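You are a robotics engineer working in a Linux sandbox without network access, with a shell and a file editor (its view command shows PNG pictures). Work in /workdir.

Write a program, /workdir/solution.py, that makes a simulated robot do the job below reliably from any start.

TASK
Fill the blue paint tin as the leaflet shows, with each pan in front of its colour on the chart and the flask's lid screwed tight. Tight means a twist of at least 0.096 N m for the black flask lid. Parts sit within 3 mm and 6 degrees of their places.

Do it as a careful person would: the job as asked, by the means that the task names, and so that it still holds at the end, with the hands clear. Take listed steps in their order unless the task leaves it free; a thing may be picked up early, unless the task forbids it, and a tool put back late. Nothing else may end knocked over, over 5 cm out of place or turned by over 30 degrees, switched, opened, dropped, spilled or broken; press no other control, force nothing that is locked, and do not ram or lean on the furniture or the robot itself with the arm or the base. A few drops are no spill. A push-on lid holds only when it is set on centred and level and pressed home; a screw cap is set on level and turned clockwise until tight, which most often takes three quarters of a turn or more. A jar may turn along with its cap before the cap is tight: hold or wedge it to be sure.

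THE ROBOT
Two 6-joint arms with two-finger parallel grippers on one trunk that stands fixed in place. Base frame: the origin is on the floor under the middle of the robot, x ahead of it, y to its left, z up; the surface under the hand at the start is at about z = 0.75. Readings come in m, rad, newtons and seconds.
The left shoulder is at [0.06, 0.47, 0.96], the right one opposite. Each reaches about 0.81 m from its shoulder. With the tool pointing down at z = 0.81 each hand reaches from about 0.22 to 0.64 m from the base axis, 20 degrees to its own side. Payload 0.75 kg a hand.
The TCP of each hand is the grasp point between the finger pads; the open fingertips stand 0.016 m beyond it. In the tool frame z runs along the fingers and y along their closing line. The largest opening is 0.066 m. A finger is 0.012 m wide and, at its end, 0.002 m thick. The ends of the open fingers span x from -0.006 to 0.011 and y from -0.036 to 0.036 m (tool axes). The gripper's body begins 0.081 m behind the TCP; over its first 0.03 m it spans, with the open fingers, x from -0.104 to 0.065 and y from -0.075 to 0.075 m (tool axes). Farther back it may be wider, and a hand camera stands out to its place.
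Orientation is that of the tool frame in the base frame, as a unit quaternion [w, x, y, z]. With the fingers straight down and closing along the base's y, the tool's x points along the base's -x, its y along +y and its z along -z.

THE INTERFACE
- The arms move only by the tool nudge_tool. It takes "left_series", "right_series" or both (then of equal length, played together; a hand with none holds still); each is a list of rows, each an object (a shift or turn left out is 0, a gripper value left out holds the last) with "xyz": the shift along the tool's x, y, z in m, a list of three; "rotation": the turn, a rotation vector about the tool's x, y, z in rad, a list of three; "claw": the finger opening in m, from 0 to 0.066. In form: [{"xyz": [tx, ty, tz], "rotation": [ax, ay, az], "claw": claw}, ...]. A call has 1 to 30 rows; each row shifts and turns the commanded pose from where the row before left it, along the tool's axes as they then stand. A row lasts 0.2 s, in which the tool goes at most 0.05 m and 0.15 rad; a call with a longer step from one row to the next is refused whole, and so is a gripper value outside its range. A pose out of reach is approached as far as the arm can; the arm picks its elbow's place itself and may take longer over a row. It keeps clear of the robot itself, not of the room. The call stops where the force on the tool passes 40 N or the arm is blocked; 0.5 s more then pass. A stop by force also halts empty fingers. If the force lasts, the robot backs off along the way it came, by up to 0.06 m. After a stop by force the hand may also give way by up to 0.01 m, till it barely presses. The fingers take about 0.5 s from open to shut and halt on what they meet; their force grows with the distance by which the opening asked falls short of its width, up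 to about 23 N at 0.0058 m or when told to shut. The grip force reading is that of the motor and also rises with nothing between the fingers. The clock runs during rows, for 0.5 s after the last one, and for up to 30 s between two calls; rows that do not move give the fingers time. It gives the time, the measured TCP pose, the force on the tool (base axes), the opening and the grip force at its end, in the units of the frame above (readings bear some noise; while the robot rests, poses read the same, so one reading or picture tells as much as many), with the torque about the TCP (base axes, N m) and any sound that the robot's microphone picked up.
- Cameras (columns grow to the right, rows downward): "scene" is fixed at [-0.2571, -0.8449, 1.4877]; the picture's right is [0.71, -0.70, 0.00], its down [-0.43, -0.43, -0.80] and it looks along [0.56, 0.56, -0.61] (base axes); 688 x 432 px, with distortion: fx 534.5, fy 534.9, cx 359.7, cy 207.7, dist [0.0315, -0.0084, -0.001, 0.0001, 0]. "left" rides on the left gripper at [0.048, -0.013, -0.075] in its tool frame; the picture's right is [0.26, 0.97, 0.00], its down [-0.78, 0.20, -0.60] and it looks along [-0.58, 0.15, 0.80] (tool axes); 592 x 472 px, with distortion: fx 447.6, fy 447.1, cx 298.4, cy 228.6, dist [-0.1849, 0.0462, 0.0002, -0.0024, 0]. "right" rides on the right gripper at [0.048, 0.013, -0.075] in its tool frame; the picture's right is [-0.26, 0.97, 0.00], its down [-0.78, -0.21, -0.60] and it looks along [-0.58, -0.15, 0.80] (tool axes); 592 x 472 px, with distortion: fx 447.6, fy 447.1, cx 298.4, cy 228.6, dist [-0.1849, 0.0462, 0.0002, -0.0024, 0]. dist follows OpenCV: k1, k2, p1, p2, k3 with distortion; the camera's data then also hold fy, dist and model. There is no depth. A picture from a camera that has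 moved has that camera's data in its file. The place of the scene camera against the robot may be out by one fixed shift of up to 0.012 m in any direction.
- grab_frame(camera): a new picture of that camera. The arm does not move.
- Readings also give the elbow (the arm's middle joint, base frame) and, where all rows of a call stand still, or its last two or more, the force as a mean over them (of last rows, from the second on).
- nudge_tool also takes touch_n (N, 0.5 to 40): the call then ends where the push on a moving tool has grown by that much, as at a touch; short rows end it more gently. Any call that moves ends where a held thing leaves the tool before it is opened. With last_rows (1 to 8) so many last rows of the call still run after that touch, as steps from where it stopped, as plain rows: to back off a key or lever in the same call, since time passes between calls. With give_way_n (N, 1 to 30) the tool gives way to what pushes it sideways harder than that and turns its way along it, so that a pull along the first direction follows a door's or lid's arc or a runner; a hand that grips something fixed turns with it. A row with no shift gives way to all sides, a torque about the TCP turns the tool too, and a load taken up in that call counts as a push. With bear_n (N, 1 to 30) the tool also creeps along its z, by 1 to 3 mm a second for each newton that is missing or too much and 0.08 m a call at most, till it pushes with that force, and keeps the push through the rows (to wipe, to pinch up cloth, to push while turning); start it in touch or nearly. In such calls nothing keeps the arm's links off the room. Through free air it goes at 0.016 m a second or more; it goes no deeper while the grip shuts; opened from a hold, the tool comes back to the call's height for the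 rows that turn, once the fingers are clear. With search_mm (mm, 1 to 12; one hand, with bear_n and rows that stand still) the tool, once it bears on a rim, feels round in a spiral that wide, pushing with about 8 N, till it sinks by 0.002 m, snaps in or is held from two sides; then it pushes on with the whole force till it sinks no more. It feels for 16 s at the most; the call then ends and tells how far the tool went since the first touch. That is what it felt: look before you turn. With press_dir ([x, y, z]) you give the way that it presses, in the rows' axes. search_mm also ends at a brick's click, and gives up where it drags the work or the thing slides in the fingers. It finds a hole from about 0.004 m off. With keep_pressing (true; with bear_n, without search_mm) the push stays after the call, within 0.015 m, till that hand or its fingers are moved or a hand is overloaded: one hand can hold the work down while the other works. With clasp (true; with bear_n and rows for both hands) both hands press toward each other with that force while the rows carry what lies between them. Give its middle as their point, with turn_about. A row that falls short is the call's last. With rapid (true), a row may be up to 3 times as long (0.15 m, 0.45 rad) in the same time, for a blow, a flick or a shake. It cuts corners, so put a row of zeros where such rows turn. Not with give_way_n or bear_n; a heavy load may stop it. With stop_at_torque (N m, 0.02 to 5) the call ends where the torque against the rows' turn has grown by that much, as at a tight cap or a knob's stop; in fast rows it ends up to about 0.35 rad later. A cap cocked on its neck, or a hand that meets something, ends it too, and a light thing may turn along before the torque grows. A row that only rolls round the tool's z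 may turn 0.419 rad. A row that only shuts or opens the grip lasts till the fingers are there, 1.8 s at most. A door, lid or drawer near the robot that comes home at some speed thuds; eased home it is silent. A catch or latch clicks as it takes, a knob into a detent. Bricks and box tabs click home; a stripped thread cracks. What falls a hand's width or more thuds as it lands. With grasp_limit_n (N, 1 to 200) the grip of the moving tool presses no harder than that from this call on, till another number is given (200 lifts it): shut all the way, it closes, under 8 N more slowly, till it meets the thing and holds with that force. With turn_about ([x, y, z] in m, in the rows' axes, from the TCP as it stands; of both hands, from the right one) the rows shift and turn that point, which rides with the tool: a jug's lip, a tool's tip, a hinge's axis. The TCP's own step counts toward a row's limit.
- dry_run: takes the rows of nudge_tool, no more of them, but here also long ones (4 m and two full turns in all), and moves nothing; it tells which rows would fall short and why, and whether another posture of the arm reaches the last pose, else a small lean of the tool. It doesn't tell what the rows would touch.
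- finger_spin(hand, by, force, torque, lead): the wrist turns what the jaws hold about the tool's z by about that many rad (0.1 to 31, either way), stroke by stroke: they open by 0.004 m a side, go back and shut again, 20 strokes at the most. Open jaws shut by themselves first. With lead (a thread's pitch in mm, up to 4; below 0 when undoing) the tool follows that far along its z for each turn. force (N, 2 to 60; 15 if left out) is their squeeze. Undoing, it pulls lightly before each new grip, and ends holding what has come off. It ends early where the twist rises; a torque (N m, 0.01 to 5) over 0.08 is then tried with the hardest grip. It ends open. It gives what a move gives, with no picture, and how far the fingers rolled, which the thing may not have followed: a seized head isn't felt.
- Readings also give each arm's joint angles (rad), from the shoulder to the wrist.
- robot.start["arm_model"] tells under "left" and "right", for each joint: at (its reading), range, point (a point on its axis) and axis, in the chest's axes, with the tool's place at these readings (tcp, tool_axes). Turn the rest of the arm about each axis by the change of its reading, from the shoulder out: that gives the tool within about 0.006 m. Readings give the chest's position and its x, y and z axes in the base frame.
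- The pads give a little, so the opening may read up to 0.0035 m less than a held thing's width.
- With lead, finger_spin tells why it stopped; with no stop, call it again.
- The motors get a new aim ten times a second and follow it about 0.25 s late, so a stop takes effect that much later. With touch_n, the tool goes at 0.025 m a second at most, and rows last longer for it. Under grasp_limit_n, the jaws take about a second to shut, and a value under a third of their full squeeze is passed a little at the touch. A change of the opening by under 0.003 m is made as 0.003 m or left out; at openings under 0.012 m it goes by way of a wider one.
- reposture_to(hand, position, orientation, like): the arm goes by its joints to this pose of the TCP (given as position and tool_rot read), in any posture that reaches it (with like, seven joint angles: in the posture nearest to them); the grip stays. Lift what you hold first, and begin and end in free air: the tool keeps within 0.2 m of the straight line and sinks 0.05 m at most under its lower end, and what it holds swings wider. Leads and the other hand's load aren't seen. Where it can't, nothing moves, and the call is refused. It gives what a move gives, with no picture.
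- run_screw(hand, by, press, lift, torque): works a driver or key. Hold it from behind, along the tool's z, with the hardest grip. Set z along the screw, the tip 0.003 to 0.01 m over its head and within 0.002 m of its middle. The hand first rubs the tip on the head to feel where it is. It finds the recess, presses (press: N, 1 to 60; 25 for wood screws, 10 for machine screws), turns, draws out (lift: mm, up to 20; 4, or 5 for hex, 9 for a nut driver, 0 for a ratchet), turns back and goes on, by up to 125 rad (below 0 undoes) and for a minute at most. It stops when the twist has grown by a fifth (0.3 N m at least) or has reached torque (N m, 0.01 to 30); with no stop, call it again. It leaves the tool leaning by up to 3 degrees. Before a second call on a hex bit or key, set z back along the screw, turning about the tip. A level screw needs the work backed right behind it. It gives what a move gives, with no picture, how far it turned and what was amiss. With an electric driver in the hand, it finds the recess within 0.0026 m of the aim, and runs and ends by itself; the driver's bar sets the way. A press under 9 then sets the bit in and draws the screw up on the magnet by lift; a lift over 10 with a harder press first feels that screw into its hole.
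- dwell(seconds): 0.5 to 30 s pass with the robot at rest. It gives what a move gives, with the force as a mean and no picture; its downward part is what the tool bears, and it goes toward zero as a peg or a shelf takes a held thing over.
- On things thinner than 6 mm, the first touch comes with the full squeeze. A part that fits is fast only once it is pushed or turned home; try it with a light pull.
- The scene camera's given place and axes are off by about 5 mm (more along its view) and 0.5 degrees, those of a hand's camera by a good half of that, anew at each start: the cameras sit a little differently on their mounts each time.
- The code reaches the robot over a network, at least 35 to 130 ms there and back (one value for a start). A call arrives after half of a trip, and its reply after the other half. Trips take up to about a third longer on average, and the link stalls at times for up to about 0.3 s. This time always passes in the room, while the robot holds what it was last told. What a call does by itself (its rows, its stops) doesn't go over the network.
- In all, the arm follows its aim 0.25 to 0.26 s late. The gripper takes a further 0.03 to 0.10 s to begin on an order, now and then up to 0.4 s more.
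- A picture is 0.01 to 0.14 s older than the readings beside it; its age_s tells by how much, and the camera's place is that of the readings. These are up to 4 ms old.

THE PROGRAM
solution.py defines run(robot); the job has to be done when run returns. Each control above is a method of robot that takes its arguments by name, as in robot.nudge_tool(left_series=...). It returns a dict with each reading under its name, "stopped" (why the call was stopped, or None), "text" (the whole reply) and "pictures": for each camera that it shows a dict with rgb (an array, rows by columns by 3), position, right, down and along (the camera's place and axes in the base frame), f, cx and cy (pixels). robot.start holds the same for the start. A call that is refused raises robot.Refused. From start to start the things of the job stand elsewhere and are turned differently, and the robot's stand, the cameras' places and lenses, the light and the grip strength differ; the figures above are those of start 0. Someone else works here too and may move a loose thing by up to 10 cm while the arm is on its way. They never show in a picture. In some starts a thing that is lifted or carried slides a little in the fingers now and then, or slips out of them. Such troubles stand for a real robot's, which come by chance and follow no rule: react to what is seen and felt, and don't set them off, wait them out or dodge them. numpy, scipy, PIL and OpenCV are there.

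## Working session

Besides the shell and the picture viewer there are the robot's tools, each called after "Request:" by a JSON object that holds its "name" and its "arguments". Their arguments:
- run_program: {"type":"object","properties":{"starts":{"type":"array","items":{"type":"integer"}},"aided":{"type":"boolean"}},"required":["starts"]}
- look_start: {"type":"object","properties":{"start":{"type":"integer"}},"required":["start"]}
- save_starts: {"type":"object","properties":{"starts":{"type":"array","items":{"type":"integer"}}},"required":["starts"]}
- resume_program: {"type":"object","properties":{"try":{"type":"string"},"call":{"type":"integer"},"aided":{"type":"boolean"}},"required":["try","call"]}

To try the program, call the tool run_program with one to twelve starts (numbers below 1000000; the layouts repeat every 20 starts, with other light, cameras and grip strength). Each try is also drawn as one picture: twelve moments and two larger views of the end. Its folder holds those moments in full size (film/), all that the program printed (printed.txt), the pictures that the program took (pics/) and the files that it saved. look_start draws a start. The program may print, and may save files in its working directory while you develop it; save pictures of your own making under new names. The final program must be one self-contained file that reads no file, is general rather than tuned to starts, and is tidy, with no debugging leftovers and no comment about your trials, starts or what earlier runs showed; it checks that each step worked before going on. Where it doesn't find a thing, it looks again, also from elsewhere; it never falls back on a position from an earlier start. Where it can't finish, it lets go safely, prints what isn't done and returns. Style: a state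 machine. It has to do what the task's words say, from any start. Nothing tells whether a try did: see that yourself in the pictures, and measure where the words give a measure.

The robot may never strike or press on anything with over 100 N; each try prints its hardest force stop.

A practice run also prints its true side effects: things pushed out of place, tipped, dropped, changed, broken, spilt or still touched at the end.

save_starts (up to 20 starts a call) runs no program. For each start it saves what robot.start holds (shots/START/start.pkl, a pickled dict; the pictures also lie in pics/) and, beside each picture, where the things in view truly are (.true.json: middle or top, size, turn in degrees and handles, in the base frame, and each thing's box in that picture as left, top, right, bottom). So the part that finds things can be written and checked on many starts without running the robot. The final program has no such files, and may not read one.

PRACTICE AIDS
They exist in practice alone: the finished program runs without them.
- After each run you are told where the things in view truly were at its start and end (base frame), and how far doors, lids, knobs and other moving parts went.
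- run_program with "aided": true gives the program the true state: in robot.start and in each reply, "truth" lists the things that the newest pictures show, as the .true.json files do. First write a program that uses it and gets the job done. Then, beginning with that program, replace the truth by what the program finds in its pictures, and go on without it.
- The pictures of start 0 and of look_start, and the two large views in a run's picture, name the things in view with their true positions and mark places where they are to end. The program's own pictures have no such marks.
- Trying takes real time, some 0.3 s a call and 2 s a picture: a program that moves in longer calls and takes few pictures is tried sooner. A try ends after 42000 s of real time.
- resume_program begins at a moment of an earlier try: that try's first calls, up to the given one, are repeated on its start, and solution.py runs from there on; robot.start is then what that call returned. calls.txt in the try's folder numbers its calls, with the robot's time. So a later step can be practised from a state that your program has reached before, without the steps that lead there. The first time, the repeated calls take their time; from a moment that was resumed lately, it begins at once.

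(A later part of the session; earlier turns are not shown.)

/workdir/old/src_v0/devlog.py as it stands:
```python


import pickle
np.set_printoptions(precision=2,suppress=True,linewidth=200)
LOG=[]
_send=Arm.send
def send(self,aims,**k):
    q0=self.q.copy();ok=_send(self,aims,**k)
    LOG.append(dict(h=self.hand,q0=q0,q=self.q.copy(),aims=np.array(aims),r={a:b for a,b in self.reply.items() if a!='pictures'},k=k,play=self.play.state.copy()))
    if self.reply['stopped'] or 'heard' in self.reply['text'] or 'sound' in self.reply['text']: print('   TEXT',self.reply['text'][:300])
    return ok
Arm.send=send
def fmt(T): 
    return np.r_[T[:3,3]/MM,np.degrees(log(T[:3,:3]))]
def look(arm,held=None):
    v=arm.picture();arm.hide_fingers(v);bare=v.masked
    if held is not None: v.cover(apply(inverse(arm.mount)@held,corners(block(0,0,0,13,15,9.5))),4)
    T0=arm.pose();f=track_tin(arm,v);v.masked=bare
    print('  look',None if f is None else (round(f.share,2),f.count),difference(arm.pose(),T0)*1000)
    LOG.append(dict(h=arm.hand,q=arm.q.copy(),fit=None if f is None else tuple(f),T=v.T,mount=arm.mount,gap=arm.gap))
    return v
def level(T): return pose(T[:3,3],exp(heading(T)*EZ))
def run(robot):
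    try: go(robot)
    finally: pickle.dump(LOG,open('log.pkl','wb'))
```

```bash
cd /workdir && cat src/arm.py src/devlog.py
```

```text
TIP = flat(4.33, 0, 15.2)
STIFFNESS = np.array([40.0, 160.0, 170.0, 30.0, 35.0, 17.0])
WIDEST = 66.0
BOARD_GUESS = 756.0
STAND_FRONT, STAND_TOP, OVER_STAND = 0.18, 0.847, 100.0
GRIPPER = MM * np.array([(u * (1 + 0.29 * back), s * min(33 + 0.42 * back, 59), 16 - back)
                         for back in range(0, 92, 5) for u in (-1, 1) for s in (-1, 1)]
                        + [(x, s * y, z) for x, y in ((-100, 22), (52, 28), (18, 74), (-30, 74))
                           for s in (-1, 1) for z in (-80, -95, -110)])


def tip_pose(hand, q):
    return pose(*fk(hand, q)) @ TIP


def tip_joints(hand, T):
    T = T @ inverse(TIP)
    return ik(hand, T[:3, 3], T[:3, :3])


def tip_jacobian(hand, q):
    p, R, points, axes = chain(hand, q)
    return np.vstack([np.cross(axes, p + R @ TIP[:3, 3] - points).T, axes.T])


class Skew:
    """Takes joint readings to true fingertip poses in the tin's axes.

    The anchor is the tin's place in the base frame; what remains is a Gaussian process over the joint angles.
    The tin is loose, so it is allowed to creep a little with each touch.
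    """

    ANCHOR_SPREAD = np.array([0.03, 0.03, 0.015, 0.004, 0.004, 0.1]) ** 2
    CREEP = np.array([0.5 * MM, 0.5 * MM, 0, 0, 0, 0.004]) ** 2

    def __init__(self, hand):
        self.hand = hand
        self.anchor, self.samples, self.seen, self.touches = flat(0, 0, BOARD_GUESS), [], [], 0

    def read(self, q):
        return inverse(self.anchor) @ tip_pose(self.hand, q)

    def features(self, q, touches):
        R = self.anchor[:3, :3].T
        return q, block_diag(R, R) @ tip_jacobian(self.hand, q), lever(self.read(q)[:3, 3]), touches

    def kernel(self, a, others):
        """Covariance between the error at one posture and those at others, side by side."""
        q, J, A, touches = (np.array(column) for column in zip(*others))
        d2 = (q - a[0]) ** 2
        k = 0.03 ** 2 + 0.005 ** 2 * np.exp(-d2 / 2 / 0.2 ** 2) \
            + 0.006 ** 2 * np.exp(-d2.sum(1, keepdims=True) / 2 / 0.7 ** 2)
        loose = self.ANCHOR_SPREAD + np.outer(np.minimum(touches, a[3]), self.CREEP)
        return (np.einsum("aj,nj,nbj->anb", a[1], k, J) + np.einsum("aj,nj,nbj->anb", a[2], loose, A)).reshape(6, -1)

    def learn(self, q, T, covariance):
        self.samples.append((q, T, covariance + np.diag([0.15 * MM] * 3 + [0.001] * 3) ** 2, self.touches))
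        if len(self.samples) > 40:
            Q = np.array([s[0] for s in self.samples])
            del self.samples[int((np.linalg.norm(Q[:, None] - Q, axis=2) + 9 * np.tri(len(Q))).min(1).argmin())]
        self.solve()
        if len(self.samples) < 12:
            w = self.ANCHOR_SPREAD * (np.hstack([s[2].T for s in self.seen]) @ self.weights)
            self.anchor = self.anchor @ inverse(step(w * [1, 1, 1, 0, 0, 1]))
            self.solve()

    def solve(self):
        self.seen = [self.features(s[0], s[3]) for s in self.samples]
        K = np.vstack([self.kernel(s, self.seen) for s in self.seen]) + block_diag(*(s[2] for s in self.samples))
        self.inverse = np.linalg.inv(K)
        self.weights = self.inverse @ np.concatenate([difference(s[1], self.read(s[0])) for s in self.samples])

    def rebase(self, change):
        """The tin has been moved: change takes poses in its old axes to its new ones."""
        self.anchor = self.anchor @ inverse(change)
        self.samples = [(q, change @ T, covariance, touches) for q, T, covariance, touches in self.samples]
        self.touches += 100
        if self.samples:
            self.solve()

    def mean(self, q):
        return self.kernel(self.features(q, self.touches), self.seen) @ self.weights if self.seen else np.zeros(6)

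    def covariance(self, q):
        here = self.features(q, self.touches)
        k = self.kernel(here, self.seen) if self.seen else None
        return self.kernel(here, [here]) - (k @ self.inverse @ k.T if self.seen else 0)

    def pose(self, q):
        return shifted(self.read(q), self.mean(q))

    def joints(self, T, near):
        """The joint readings at which the fingertips lie at T, or None."""
        q = tip_joints(self.hand, self.anchor @ T)
        q = near if q is None else q
        for _ in range(3):
            if q is not None:
                q = tip_joints(self.hand, self.anchor @ shifted(T, -self.mean(q)))
        return q


class Play:
    """Where the soft joints rest against their command: they sag with their load and trail by their friction.

    A Kalman filter tracks the error of the commanded pose as reckoned, and for each joint its sag,
    its friction and how that grows with the load.
    """

    SHAKE = np.diag(np.repeat([0.6 * MM, 0.0018], 3)) ** 2
    SCATTER = np.diag([1.0, 1.8, 1.1, 1.2, 1.2, 1.2]) ** 2 * 1e-6
    DRIFT = np.diag(np.repeat([0.03 * MM, 0.00025], 3)) ** 2
    JUMP = np.diag(np.repeat([10 * MM, 0.01], 3)) ** 2

    def __init__(self, hand):
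        self.hand = hand
        self.state = np.ravel([[0, 2.8, 3, 10, 6, 0], [4.8, 2, 5, 1, 1.3, 4], [0, 1.45, 0.8, 0, 0, 0]]) * 1e-3
        spread = np.ravel([[0] * 6, [0, 0.7, 1, 8, 8, 0], [1.5, 1.5, 2, 1, 1, 1.5], [0, 0.4, 0.4, 0, 0, 0]]) * 1e-3
        self.P = np.diag(spread ** 2)

    def terms(self, q, way):
        load = gravity(self.hand, q)
        return np.hstack([np.diag(load), -np.eye(6) * way, -np.diag(way * np.abs(load))])

    def lag(self, q, way=0):
        return self.terms(q, way) @ self.state

    def restart(self, q, spread):
        """The commanded pose as guessed from the readings alone, good to so many rad at each joint."""
        p, R = fk(self.hand, q - self.lag(q))
        B = lever(-p) @ jacobian(self.hand, q) * spread
        self.P = block_diag(B @ B.T, self.P[6:, 6:])
        return pose(p, R)

    def learn(self, aim, q, way):
        """Takes in where the joints came to rest; returns the correction of the commanded pose.

        A miss far beyond the play means that the robot cut a row short, which shifts the commanded pose.
        """
        p, moved = fk(self.hand, aim)[0], np.abs(way) >= 1
        to_joints = np.linalg.inv(jacobian(self.hand, aim))
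        self.P[:6, :6] += lever(-p) @ self.DRIFT @ lever(-p).T
        H = np.hstack([to_joints @ lever(p), self.terms(q, way)])[moved]
        noise = (to_joints @ self.SHAKE @ to_joints.T + self.SCATTER)[moved][:, moved]
        miss = (q - aim - self.lag(q, way))[moved]
        if miss @ np.linalg.solve(H @ self.P @ H.T + noise, miss) > 80:
            self.P[:6, :6] += lever(-p) @ self.JUMP @ lever(-p).T
        S = H @ self.P @ H.T + noise
        gain = self.P @ H.T @ np.linalg.inv(S * max(1, miss @ np.linalg.solve(S, miss) / 30))
        self.P -= gain @ H @ self.P
        change = gain @ miss
        self.state += change[6:]
        self.state[6:] = np.maximum(self.state[6:], 0)
        return step(change[:6])


class Arm:
    """One arm. Its poses are those of the point between the fingertips, as they truly are, in the tin's axes."""

    def __init__(self, robot, hand):
        self.robot, self.hand, self.side = robot, hand, -SIGN[hand]
        self.skew, self.play = Skew(hand), Play(hand)
        self.take(robot.start)
        self.command = self.play.restart(self.q, 0.004)
        self.mount = inverse(tip_pose(hand, self.q)) @ View(robot.start["pictures"][hand]).T
        self.parked = False

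    def take(self, reply):
        self.reply = reply
        self.q = read_joints(self.hand, reply)
        self.gap = reply[self.hand + "_finger_gap"] / MM

    def pose(self):
        return self.skew.pose(self.q)

    def joints(self, T):
        return self.skew.joints(T, self.q)

    def twist(self):
        """The torque with which the wrist's motor turns the hand clockwise, its friction included."""
        return -np.dot(self.reply[self.hand + "_wrist_torque"], fk(self.hand, self.q)[1][:, 2])

    def clearance(self, q):
        """By how many mm the open gripper, as commanded, keeps in front of the robot's stand or above it."""
        X = apply(pose(*fk(self.hand, q - self.play.lag(q))), GRIPPER)
        return np.maximum(X[:, 0] - STAND_FRONT, X[:, 2] - STAND_TOP).min() / MM

    def strain(self, T):
        """What it costs the arm to hold this pose: more near full stretch or its stand, infinite out of reach."""
        q = self.joints(T)
        if q is None or q[2] < 0.62 or np.any(q < Q_LOW + 0.1) or np.any(q > Q_HIGH - 0.1):
            return np.inf
        excess = [(1.0 - q[2]) / 0.15, (abs(q[5]) - 2.2) / 0.4, (7 - self.clearance(q)) / 1.5]
        return np.sum(np.maximum(excess, 0) ** 2)

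    def send(self, aims, claw=None, rest=1, **options):
        """Commands these joint angles, one row each (more where a step is long)."""
        poses = []
        for q in aims:
            start, goal = poses[-1] if poses else self.command, pose(*fk(self.hand, q))
            d = difference(goal, start)
            n = int(max(np.linalg.norm(d[:3]) / 0.045, np.linalg.norm(d[3:]) / 0.14)) + 1
            poses += [shifted(start, d * (i + 1) / n) for i in range(n)]
        poses += [None] * rest
        while poses:
            rows = []
            for T in poses[:30]:
                d = np.zeros(6) if T is None else np.round(unstep(inverse(self.command) @ T), 4)
                self.command = self.command @ step(d)
                rows.append({"xyz": d[:3].tolist(), "rotation": d[3:].tolist()})
                if claw is not None:
                    rows[-1]["claw"] = round(min(claw, WIDEST) * MM, 4)
            del poses[:30]
            self.take(self.robot.nudge_tool(**{self.hand + "_series": rows}, **options))
            if self.reply["stopped"]:
                self.command = self.play.restart(self.q, 0.012)
                raise Trouble(f"the {self.hand} arm stopped: {self.reply['stopped']}")

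    def path(self, q, goal, pace):
        """Joint angles along the straight way from q to the goal; the wrist rolls the way its range allows."""
        start, end = self.skew.pose(q), self.joints(goal)
        if end is None:
            raise Trouble(f"a pose is out of the {self.hand} arm's reach")
        roll = SIGN[self.hand] * (end[5] - q[5])
        d = difference(goal @ flat(0, 0, 0, -roll), start)
        n = int(max(np.linalg.norm(d[:3]) / (pace * MM), np.linalg.norm(difference(goal, start)[3:]) / 0.11,
                    abs(roll) / 0.13)) + 1
        between = (self.joints(shifted(start, d * i / n) @ flat(0, 0, 0, roll * i / n)) for i in range(1, n))
        return np.array([q] + [q for q in between if q is not None] + [end])

    def route(self, goals, pace):
        paths = []
        for goal in goals:
            paths.append(self.path(paths[-1][-1] if paths else self.q, goal, pace))
        return paths

    def move(self, *goals, pace=25, forces=None, **options):
        """Goes straight from goal to goal, pace mm a row, with each joint's play taken up beforehand.

        With forces (N, one for each goal) the joints are also bent so far that the fingertips press there.
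        """
        way, bend, aims = np.zeros(6), np.zeros(6), []
        for i, path in enumerate(self.route(goals, pace)):
            before = bend
            if forces is not None:
                bend = self.skew.features(path[-1], 0)[1][:3].T @ forces[i] / STIFFNESS
            ways = np.diff(path, axis=0) * (len(path) - 1) / 0.8e-3
            for k, (point, pull) in enumerate(zip(path, np.vstack([ways[:1], ways]))):
                way = np.where(np.abs(pull) >= 1, np.sign(pull), way if i else pull)
                aims.append(point + before + (bend - before) * k / (len(path) - 1) - self.play.lag(point, way))
        self.send(aims, **options)
        if forces is None:
            self.command = self.play.learn(aims[-1], self.q, way) @ self.command

    def settle(self, goal, within, **options):
        """Moves until the readings put the fingertips within so many mm of the goal."""
        for attempt in range(3):
            self.move(goal, **options)
            shift, turn = np.linalg.norm(difference(goal, self.pose()).reshape(2, 3), axis=1)
            if shift < within * MM and turn < within * 0.015:
                break
            if attempt and shift > 5 * MM:
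                raise Trouble(f"the {self.hand} hand is held back")

    def travel(self, goal, height, **options):
        """Goes to the goal by a way on which the fingertips keep at least so many mm above the board."""
        for level_mm in (height, max(height, OVER_STAND)):
            lifted = [raised(T, level_mm - T[2, 3] / MM) for T in (self.pose(), goal) if T[2, 3] < (level_mm - 2) * MM]
            room = [self.clearance(q) for q in np.vstack(self.route(lifted + [goal], 25))]
            if min(room) > min(room[0], room[-1], 4) - 1:
                break
        self.move(*lifted, goal, **options)

    def grip(self, gap, **options):
        """Sets the fingers' opening in mm, with the joints amid their play so that they keep still."""
        self.send([self.q - self.play.lag(self.q)], claw=gap, rest=3, **options)

    def picture(self):
        view = View(self.robot.grab_frame(camera=self.hand)["pictures"][self.hand])
        view.T = self.pose() @ self.mount
        for hull in finger_hulls(self.gap):
            view.cover(apply(inverse(self.mount), hull))
        return view

    def find_mount(self, view):
        """Finds the camera's true place on the gripper from the outline of the fingertips."""
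        view.masked = np.zeros_like(view.masked)
        edges, C = finger_edges(self.gap), inverse(self.mount)
        dark = cv2.GaussianBlur(np.minimum(view.hsv[..., 2], 0.45), (0, 0), 1.5)
        shifts = np.stack(np.meshgrid(*[np.arange(-10, 11) * MM] * 3), -1).reshape(-1, 3)
        n = outline(view, C, edges[::2])[1]
        uv = view.pixel(apply(C, edges[None, ::2, :3] + shifts[:, None]))
        score = np.tanh((sample(dark, uv + 4 * n) - sample(dark, uv - 4 * n)) / 0.15).sum(1)
        fit = align(view, C @ pose(shifts[score.argmax()]), lambda eye: edges, [0.003] * 3 + [0.004] * 3, (6, 4, 3, 2))
        if fit.share > 0.8:
            self.mount = inverse(fit.C)
        return fit.share > 0.8

    def viewpoint(self, target, yaw, away):
        """A pose from which the camera, so many mm away, has the target (mm) in the clear part of its picture."""
        for tilt in (-0.2, 0.0, 0.2, 0.4):
            camera = facing(yaw, tilt) @ self.mount[:3, :3]
            T = pose((np.array(target) - away * camera @ [0, -0.15, 1]) * MM, camera) @ inverse(self.mount)
            if self.strain(T) < 4:
                return T
        return None


class Trouble(Exception):
    """A step did not go as planned."""


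import pickle, time
np.set_printoptions(precision=1,suppress=True,linewidth=200)
LOG=[];NCALL=[0]
def fmt(T): return None if T is None else np.r_[T[:3,3]/MM,np.degrees(log(T[:3,:3]))]
_take=Arm.take
_send=Arm.send
def send(self,aims,**k):
    q0=self.q.copy()
    try: _send(self,aims,**k)
    finally:
        LOG.append(dict(h=self.hand,q0=q0,q=self.q.copy(),aims=np.array(aims),r={a:b for a,b in self.reply.items() if a!='pictures'},k=k,play=self.play.state.copy(),pose=self.pose()))
        t=self.reply['text']
        if self.reply['stopped'] or 'hear' in t or 'sound' in t or 'thud' in t or 'click' in t or 'crack' in t: print('   TEXT',[l for l in t.split('\n') if not l.startswith(('left_','right_','chest'))])
Arm.send=send
_learn=Play.learn
def learn(self,aim,q,way):
    LOG[-1]['learn']=(q-aim,way,0,tip_jacobian(self.hand,q));E=_learn(self,aim,q,way);LOG[-1]['E']=E;return E
Play.learn=learn
_move=Arm.move
def move(self,*goals,**k):
    _move(self,*goals,**k);LOG[-1]['goal']=goals[-1];LOG[-1]['forces']=k.get('forces')
    if k.get('pace',25)<=10: print('     move',k.get('pace'),difference(self.pose(),goals[-1])*1000,'q3 %.2f'%self.q[2])
Arm.move=move
_look=Job.look
def look(self):
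    T0=self.arm.pose();v=_look(self);NCALL[0]+=1
    print('   look',NCALL[0],self.arm.hand,v.anchored,difference(self.arm.pose(),T0)*1000,'t',self.arm.reply['t'])
    LOG.append(dict(h=self.arm.hand,q=self.arm.q.copy(),T=v.T,mount=self.arm.mount,gap=self.arm.gap,held=self.held,part=self.part and self.part.name,anchor=self.arm.skew.anchor,anchored=v.anchored))
    return v
Job.look=look
_fit=Part.fit
def fit(self,view,T,spread,search):
    r=_fit(self,view,T,spread,search)
    if search!=10 or spread[2] is not None and np.ndim(spread)==1 and spread[2]==0.0007: print('     fit',self.name,round(r[1],2),fmt(r[0]))
    return r
Part.fit=fit
_note=Job.note_parts
def note(self,view,heights=(0,)):
    s=_note(self,view,heights);print('     seen',[(p.name,(p.pose[:3,3]/MM).round().astype(int).tolist()) for p in s]);return s
Job.note_parts=note
def traced(name):
    f=getattr(Job,name)
    def g(self):
        if name not in('choose',): print(name.upper(),self.part and self.part.name)
        r=f(self)
        if name=='choose' and r==self.pick:
            p=self.plan;print('PLAN',self.part.name,p.arm.hand,'cost %.1f'%p.cost,'tilt %.0f'%np.degrees(np.arccos(-p.hold[2,2])),'final' if p.final else fmt(p.goal))
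        if name=='pick' and self.held is not None: print('     gap',self.arm.gap,'held',fmt(self.plan.hold@self.held))
        if name=='turn': print('     twists',np.round(np.array(self.part.twists[-14:])*100),len(self.part.twists),fmt(self.arm.pose()@self.held))
        if name=='locate_tin': print('     anchor',fmt(self.arms[0].skew.anchor))
        return r
    setattr(Job,name,g)
for n in 'prepare locate_tin survey choose search pick carry set_down insert lower lay_in cap release recover finish turn regrip inspect'.split():
    if hasattr(Job,n): traced(n)
def run(robot):
    job=Job(robot)
    try: job.run()
    finally:
        pickle.dump(LOG,open('log.pkl','wb'))
        state=dict(parts=[(type(p).__name__,p.__dict__) for p in job.parts],arms=[dict(skew=a.skew.__dict__,play=a.play.__dict__,command=a.command,mount=a.mount,parked=a.parked) for a in job.arms],held=job.held,plan=job.plan and job.plan._replace(arm=job.plan.arm.hand)._asdict())
        pickle.dump(state,open('state.pkl','wb'))
```

```bash
cd /workdir && cat src/model.py src/plan.py
```

```text
# Shapes, in mm. The tin's axes: x toward its open lid, the origin on the board under its middle.
HUES = {"yellow": (38, 60), "orange": (12, 36), "red": (-16, 9), "purple": (258, 305),
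        "blue": (214, 245), "teal": (165, 196), "green": (80, 135), "brown": (8, 36)}
WELL_X, WELL_YS, WELL_PITCH = 15.0, 100.0 - 22.6 * np.arange(8), 22.6
WELL_TOP, WELL_FLOOR = 21.5, 17.0
BAY_Y, BAY_TOP, BAY_FLOOR = -92.8, 16.5, 4.5
CLIP_X, CLIP_YS, CLIP_TOP, CLIP_SEAT = -25.0, (-15.1, 74.8), 25.4, 20.0
CHART_X, CHART_Z, RIM_TOP = 104.0, 4.8, 24.55
TIN_BOX = block(CHART_X / 2, 0, 0, RIM_TOP, CHART_X / 2 + 51, 117)
BOARD_BOX = block(53, 0, -6, 0, 113, 310)


def tin_edges():
    rows = [frame(WELL_X, WELL_YS.mean(), WELL_TOP, 18.25, 91.85, 1, LIGHT, spacing=4),
            frame(0, BAY_Y, BAY_TOP, 18.35, 18.35, -1, LIGHT, spacing=3),
            frame(0, BAY_Y, BAY_TOP, 21.2, 21.2, 1, LIGHT, spacing=3),
            frame(0, 0, RIM_TOP, 49.0, 115.0, 1, WARM, spacing=5, trim=8),
            frame(CHART_X, 0, RIM_TOP, 49.0, 115.0, 1, WARM, spacing=5, trim=8)]
    for y in WELL_YS:
        rows.append(frame(WELL_X, y, WELL_TOP, 15.4, 9.9, -1, LIGHT, spacing=3.5, trim=1.5))
        for s in (-1, 1):
            rows.append(edge((CHART_X - 10, y + s * 8.75, CHART_Z), (CHART_X + 10, y + s * 8.75, CHART_Z),
                             -s * EY, CHROMA, spacing=3))
            rows.append(edge((CHART_X + s * 16.6, y - 1.8, CHART_Z), (CHART_X + s * 16.6, y + 1.8, CHART_Z),
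                             -s * EX, CHROMA))
    for y in CLIP_YS:
        rows += [frame(CLIP_X + s * 6.7, y, CLIP_TOP, 1.5, 3.75, 1, LIGHT, spacing=1.8) for s in (-1, 1)]
    return np.vstack(rows)


def tin_blocks():
    blocks = [block(WELL_X, WELL_YS.mean(), 0, WELL_TOP - 0.1, 18.2, 91.8)]
    for s in (-1, 1):
        for x in (0, CHART_X):
            blocks += [block(x + s * 50, 0, 0, RIM_TOP - 0.1, 0.9, 115), block(x, s * 116, 0, RIM_TOP - 0.1, 49, 0.9)]
        blocks += [block(CLIP_X + s * 6.7, y, 0, CLIP_TOP - 0.1, 1.4, 3.7) for y in CLIP_YS]
    return blocks


TIN_EDGES, TIN_BLOCKS = tin_edges(), tin_blocks()


def tin_model(eye):
    return TIN_EDGES[~hidden(TIN_EDGES[:, :3], eye, TIN_BLOCKS)]


def finger_edges(gap):
    """The outline of both fingertips, in the axes of the point between them."""
    rows = []
    for s in (-1, 1):
        front, rear = np.array([4.97, s * (gap / 2 - 0.13), 0]), np.array([-4.97, s * (gap / 2 - 0.13), 0])
        outer = front + s * 1.62 * EY
        rows += [edge(outer, outer + 23 * np.array([0.207, s * 0.415, -1]), EX + s * EY, LIGHT, spacing=1.6, trim=2),
                 edge(front, rear, -s * EY, LIGHT, spacing=1.1),
                 edge(rear, rear + 28 * np.array([-0.337, s * 0.088, -1]), -s * EY, LIGHT, spacing=2, trim=2)]
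    return np.vstack(rows)


def finger_points(gap, side, backs):
    return np.array([(x, side * (gap / 2 + y), -back) for back in backs
                     for x in (5 + 0.21 * back, 0, -5 - 0.34 * back) for y in (0.07 * back, 1.7 + 0.43 * back)]) * MM


def finger_hulls(gap):
    hulls = []
    for s in (-1, 1):
        base = [(x, s * (gap / 2 + y), z) for x, z in ((-20, -75), (15, -54), (22, -60), (23, -66)) for y in (6, 60)]
        hulls += [finger_points(gap, s, (0, 72)), np.array(base) * MM]
    return hulls


TILTS = np.radians([0, 5, 10, 15, 20, 25])
HAND_POINTS = np.vstack([corners(block(-23.5, 0, -126, -96, 84.5, 75)), corners(block(0, 0, -240, -126, 40, 40))])


class Part:
    """A loose part of the job: its shape, how it is recognised, where it lies and where it belongs."""

    slides = ((0.001, 0.008), (0.004, 0.15))

    def __init__(self, name, home):
        self.name, self.home = name, home
        self.pose, self.hint, self.done = None, None, False
        self.troubles, self.failed = 0, []

    def hull(self):
        return corners(self.box)

    def hold(self, yaw, tilt):
        """The fingertips' pose on the part."""
        return pose(EZ * (self.grip_z + 3 * np.sin(tilt)) * MM, facing(yaw, tilt))

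    def holds(self, side, final):
        """The ways for this side's hand to hold it, each with its cost; more are allowed short of its home."""
        yaws, tilts = ((-side, side), TILTS) if final else ((-side, 0), np.r_[TILTS, -TILTS[2:4]])
        return [((tilt / 0.2) ** 2 + 5 * (yaw == side), self.hold(yaw * np.pi / 2, tilt)) for yaw in yaws for tilt in tilts]

    def width(self, hold):
        return np.abs(hold[:3, 1]) @ (self.box[1] - self.box[0]) / MM

    def confirmed(self, view, T):
        return True

    def fit(self, view, T, spread, search):
        """The pose near T at which the part's outline lies on the picture's edges, and the share matched."""
        fit = align(view, inverse(view.T) @ T, self.edges, spread, (8, 5, 3, 2, 2), search)
        return (view.T @ fit.C, fit.share) if fit.share > self.share and fit.count >= 25 else (None, 0.0)

    def fit_resting(self, view, T, spread, search):
        return self.fit(view, T, spread, search)[0]

    def seated(self, T):
        off = difference(T, self.home)
        return np.abs(off[:3]).max() < 2.2 * MM and np.linalg.norm(off[3:]) < 0.07

    def nearest_turn(self, T, to):
        return min((T @ flat(0, 0, 0, turn) for turn in self.turns), key=lambda U: abs(wrap(heading(U) - heading(to))))


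class Block(Part):
    """A part with square sides that goes into a close-fitting recess, one corner first."""

    def leaning(self, side, offset, depth):
        """Its pose with the low corner so many mm inside the recess's corner and below its rim."""
        corner = self.box[1] * [-1, side, 0]
        about_y, about_x = 2.3 * MM / (2 * self.box[1, :2] - 2 * MM)
        place = corner + np.array([offset, -side * offset, self.rim - depth]) * MM - EZ * self.home[2, 3]
        return self.home @ pose(place, exp(-about_y * EY) @ exp(-side * about_x * EX)) @ pose(-corner)


class Pan(Block):
    box = block(0, 0, 0, 13, 15, 9.5)
    turns, grip_z, rest_z, rim, share = (0, np.pi), 7.0, 0.0, WELL_TOP, 0.75
    PAINT = frame(0, 0, 12.3, 13.8, 8.3, 1, VIVID, spacing=1.2)
    BORDER = frame(0, 0, 12.1, 14.0, 8.5, -1, PALE, spacing=1.2)

    def __init__(self, colour, y):
        super().__init__(colour + " pan", flat(WELL_X, y, WELL_FLOOR))
        self.colour = colour

    def edges(self, eye):
        return self.PAINT

    def fit(self, view, T, spread, search):
        """The paint is told by its colour; from close by the white border gives a truer outline."""
        T, share = super().fit(view, T, spread, search)
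        if T is not None and np.linalg.norm(T[:3, 3] - view.T[:3, 3]) < 0.19:
            T = view.T @ align(view, inverse(view.T) @ T, lambda eye: self.BORDER, spread, (3, 2)).C
        return T, share

    def guesses(self, view, z):
        return [flat(*middle, z, yaw + turn)
                for middle, yaw, length, width, _ in view.patches(view.tinted(HUES[self.colour]), (z + 12.4) * MM)
                if 15 < length < 34 and 9 < width < 21 for turn in (0, np.pi / 2)[:1 + (length < 21)]]

    def shade(self, view, T):
        """The paint's brightness against that of the pan's white rim."""
        inward = self.PAINT[:, None, 6:9] * MM
        rim = view.project(apply(T, self.PAINT[:, None, :3] - inward * np.array([0.3, 0.7, 1.1])[:, None]))
        paint = view.project(apply(T, self.PAINT[:, None, :3] + inward * 2.5))
        seen = view.clear(rim).all(1) & view.clear(paint).all(1)
        value = view.hsv[..., 2]
        return np.median(sample(value, paint)[seen, 0] / sample(value, rim)[seen].max(1)) if seen.any() else 0.8

    def confirmed(self, view, T):
        uv = view.project(apply(T, self.PAINT[:, :3] + self.PAINT[:, 6:9] * 3 * MM))
        behind = view.on_plane(uv, CHART_Z * MM).mean(0) / MM
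        if np.hypot(behind[0] - CHART_X, behind[1] - self.home[1, 3] / MM) < 9:
            return False
        uv = uv[view.clear(uv)]
        if not len(uv) or sample(view.tinted(HUES[self.colour], 0.15).astype(np.float32), uv).mean() < 0.6:
            return False
        return self.colour not in ("orange", "brown") or (self.shade(view, T) > 0.88) == (self.colour == "orange")


class Brush(Part):
    box = block(0, 0, -4.5, 4.5, 4.5, 75)
    turns, grip_z, rest_z, share = (0,), -4.5, 14.6, 0.7
    slides = ((0.0003, 0.008), (0.0005, 0.15))
    FERRULE = -48.6

    def holds(self, side, final):
        """The camera has to face the ferrule. The handle is round, so the hand may lean to either side."""
        return [((tilt / 0.2) ** 2 + (roll / 0.15) ** 2, pose(0 * EZ, exp(roll * EY)) @ self.hold(-np.pi / 2, tilt))
                for roll in (0, 0.15, 0.3, -0.25) for tilt in TILTS]

    def width(self, hold):
        return 2 * self.box[1, 0] / MM

    def fit_resting(self, view, T, spread, search):
        """Its width gives its height only roughly: it lies on the board, on its rests or in the clips."""
        T, _ = self.fit(view, T, np.r_[spread[:2], 0.006, spread[3:]], search)
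        if T is None:
            return None
        z = min((self.box[1, 2], self.rest_z * MM, self.home[2, 3]), key=lambda z: abs(z - T[2, 3]))
        return self.fit(view, raised(level(T), (z - T[2, 3]) / MM), [0.004, 0.004, 0.0002, 0.004, 0.004, 0.05], search)[0]

    def seated(self, T):
        off = difference(T, self.home)
        return np.abs(off[:3]).max() < 1.8 * MM and abs(off[5]) < 0.025

    def edges(self, eye):
        side = np.cross(EY, eye) / np.linalg.norm(np.cross(EY, eye))
        rows = [edge(s * 4.2 * side - 40 * EY, s * 4.2 * side + 40 * EY, -s * side, WARM, 2) for s in (-1, 1)]
        for angle in np.linspace(-0.8, 0.8, 12):
            out = np.cross(side, EY) * np.cos(angle) + side * np.sin(angle)
            rows.append([np.r_[(out * 3.9 + self.FERRULE * EY) * MM, np.cross(EY, out), EY, WARM]])
        return np.vstack(rows)

    def guesses(self, view, z):
        return [flat(*middle, z + self.rest_z, yaw + turn) @ flat(0, -length / 2 - self.FERRULE - 2, 0)
                for middle, yaw, length, width, _ in view.patches(view.tinted(HUES["red"], 0.4), (z + self.rest_z) * MM)
                if 35 < length < 150 and 5 < width < 14 for turn in (-np.pi / 2, np.pi / 2)]

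    def confirmed(self, view, T):
        """The handle has to end in the grey ferrule, and that in the bristles."""
        uv = view.project(apply(T, np.outer([-42, -55.5, -66], EY * MM)))
        handle, ferrule, bristles = sample(view.channels[VIVID], uv)
        return view.clear(uv).all() and min(handle, bristles) > max(ferrule + 0.08, 0.25)


class Flask(Block):
    box = block(0, 0, 0, 24.5, 18, 18)
    turns, grip_z, rest_z, rim, share = np.arange(4) * np.pi / 2, 15.5, 0.0, BAY_TOP, 0.6
    MOUTH = 36.0

    def hull(self):
        return np.vstack([corners(self.box), ring(10, self.MOUTH, 1, LIGHT, 8)[:, :3]])

    def edges(self, eye):
        return np.vstack([box_outline(eye, 17.85, 23.9, COOL), ring(7.48, self.MOUTH, -1, LIGHT)])

    def guesses(self, view, z):
        spots = view.spots(view.channels[COOL], np.arange(0.06, 0.46, 0.04), (z + 16) * MM, (30, 75), (22, 55))
        return [flat(*middle, z, yaw + turn) for middle, yaw in spots for turn in (0, -0.5, 0.5)]


class Lid(Part):
    box = block(0, 0, 0, 14, 14, 14)
    turns, grip_z, rest_z, share = np.arange(24) * np.pi / 12, 5.0, 0.0, 0.7

    def __init__(self):
        super().__init__("flask lid", flat(0, BAY_Y, BAY_FLOOR + 26.5))
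        self.twists, self.tight = [], False

    def on_neck(self, T):
        off = difference(T, self.home) / MM
        return np.hypot(*off[:2]) < 4 and -5 < off[2] < 7.5

    def on_thread(self, T):
        off = difference(T, self.home) / MM
        return np.hypot(*off[:2]) < 2 and off[2] < 6 and T[2, 2] > np.cos(0.06)

    def seated(self, T):
        return self.tight and super().seated(T @ flat(0, 0, 0, -heading(T)))

    def rises(self, count):
        """By how much the last readings of the twist exceed that of the freely running thread."""
        return np.array(self.twists[-count:]) - np.median(self.twists[:24]) if len(self.twists) > count else np.zeros(1)

    def edges(self, eye):
        top, foot = ring(13.75, 13.6, -1, LIGHT, 56), ring(13.5, 0, -1, LIGHT, 56)
        near = np.sum((eye - top[:, :3]) * top[:, 6:9], 1) > 0
        return np.vstack([top[~near], foot[near]])

    def guesses(self, view, z):
        spots = view.spots(-view.hsv[..., 2], -np.arange(0.16, 0.7, 0.05), (z + 8) * MM, (22, 50), (18, 40))
        return [flat(*middle, z) for middle, _ in spots]

    def confirmed(self, view, T):
        uv = view.project(apply(T, ring(9, 14.1, 1, LIGHT, 12)[:, :3]))
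        _, saturation, value = np.median(sample(view.hsv, uv), 0)
        return value < 0.65 and saturation * value < 0.1


Plan = namedtuple("Plan", "cost arm turn hold goal final")
NO_PLAN = Plan(np.inf, None, None, None, None, False)
OPENING = 12.0
STROKE = np.radians(60)


def cheapest(options, default):
    return min(options, key=lambda option: option[0], default=default)


class Planner:
    """Chooses the hand and the hold for a part, and a spot to hand it over where one hand cannot do it all."""

    def __init__(self, arms, parts, board):
        self.arms, self.parts, self.board = arms, parts, board

    def room(self, points, part):
        """The least distance in mm from the points to the tin and to the other parts."""
        gaps = [distance(points, box) for box in TIN_BLOCKS]
        gaps += [distance(apply(inverse(other.pose), points), other.box)
                 for other in self.parts if other is not part and other.pose is not None]
        return min(gaps) / MM

    def cost(self, arm, part, place, hold):
        """Cost of having the open fingers about the part at this place. The hand stays over the board."""
        T = place @ hold
        strain = arm.strain(T)
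        if np.isinf(strain):
            return strain
        fingers = [finger_points(part.width(hold) + extra, s, range(0, 36, 6)) for s in (-1, 1) for extra in (0, OPENING)]
        room = self.room(apply(T, np.vstack(fingers)), part)
        beyond = np.abs(apply(inverse(self.board) @ T, HAND_POINTS)[:, 1]).max() - BOARD_BOX[1, 1]
        return strain + max(beyond / 0.015, 0) ** 2 + max(4 - room, 0) ** 2 + 40 * (room < 0.5)

    def pick(self, arm, part, place, hold):
        return cheapest([(self.cost(arm, part, place @ flat(0, 0, 0, turn), hold), turn) for turn in part.turns], None)

    def finish(self, arm, part, hold):
        """The cost of bringing the part home, and its pose there."""
        if isinstance(part, Lid):
            starts = [part.home @ flat(0, 0, 0, turn) for turn in part.turns]
            strains = np.array([arm.strain(T @ hold) for T in starts])
            strains += np.roll(strains, int(round(STROKE / part.turns[1])))
            return strains.min(), starts[strains.argmin()]
        places = [part.home] if isinstance(part, Brush) else [part.leaning(arm.side, 0, 0)]
        places += [part.home] * isinstance(part, Flask)
        return max(arm.strain(T @ hold) for T in places), part.home

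    def holds(self, part, final):
        """Each hand's holds on the part with their costs; one that has failed before costs more."""
        return [(cost + 5 * sum(plan.arm is arm and np.allclose(plan.hold, hold, atol=0.1) for plan in part.failed), arm, hold)
                for arm in self.arms for cost, hold in part.holds(arm.side, final)]

    def direct(self, part, place):
        best = NO_PLAN
        for cost, arm, hold in self.holds(part, True):
            if cost < best.cost:
                ending, goal = self.finish(arm, part, hold)
                if cost + ending < best.cost:
                    taking, turn = self.pick(arm, part, place, hold)
                    best = cheapest([best, Plan(cost + ending + taking, arm, turn, hold, goal, True)], None)
        return best

    def spots(self, part):
        """Free places on the board for the part, those best within reach of both arms first."""
        shoulders = [apply(inverse(arm.skew.anchor), SHOULDER[arm.hand]) for arm in self.arms]
        grid = np.array([(x, y, z) for x in np.linspace(*part.box[:, 0], 4) for y in np.linspace(*part.box[:, 1], 9)
                         for z in part.box[:, 2]])
        spots = [self.board @ flat(x, side * y, part.rest_z, yaw) for x in range(-38, 150, 15)
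                 for y in range(137, 280, 15) for side in (-1, 1) for yaw in (0, np.pi / 2)]
        for T in sorted(spots, key=lambda T: max(np.linalg.norm(T[:3, 3] - s) for s in shoulders)):
            if self.room(apply(T, grid), part) > 7 and distance(apply(T, grid), TIN_BOX) > 7 * MM:
                yield T

    def shift(self, part, spots):
        """The cheapest way to move the part to one of the spots, each given with the cost of going on from it."""
        best = NO_PLAN
        for cost, arm, hold in self.holds(part, False):
            taking, turn = self.pick(arm, part, part.pose, hold)
            for onward, spot in spots:
                if cost + taking + onward < best.cost:
                    laying, lay = self.pick(arm, part, spot, hold)
                    plan = Plan(cost + taking + onward + laying, arm, turn, hold, spot @ flat(0, 0, 0, lay), False)
                    best = cheapest([best, plan], None)
        return best

    def lay_aside(self, part, plan):
        """Changes the plan for a held part into leaving it on the board."""
        spots = [(self.pick(plan.arm, part, T, plan.hold), T) for T in islice(self.spots(part), 40)]
        _, turn, spot = cheapest([(*way, T) for way, T in spots], (0, 0, part.pose))
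        return plan._replace(goal=spot @ flat(0, 0, 0, turn), final=False)

    def plan(self, part):
        best = self.direct(part, part.pose)
        if best.cost > 12:
            spots = [(self.direct(part, T).cost + 8, T) for T in islice(self.spots(part), 12)]
            best = cheapest([best, self.shift(part, spots)], None)
        if np.isinf(best.cost):
            raise Trouble(f"no hand reaches the {part.name}")
        return best
```

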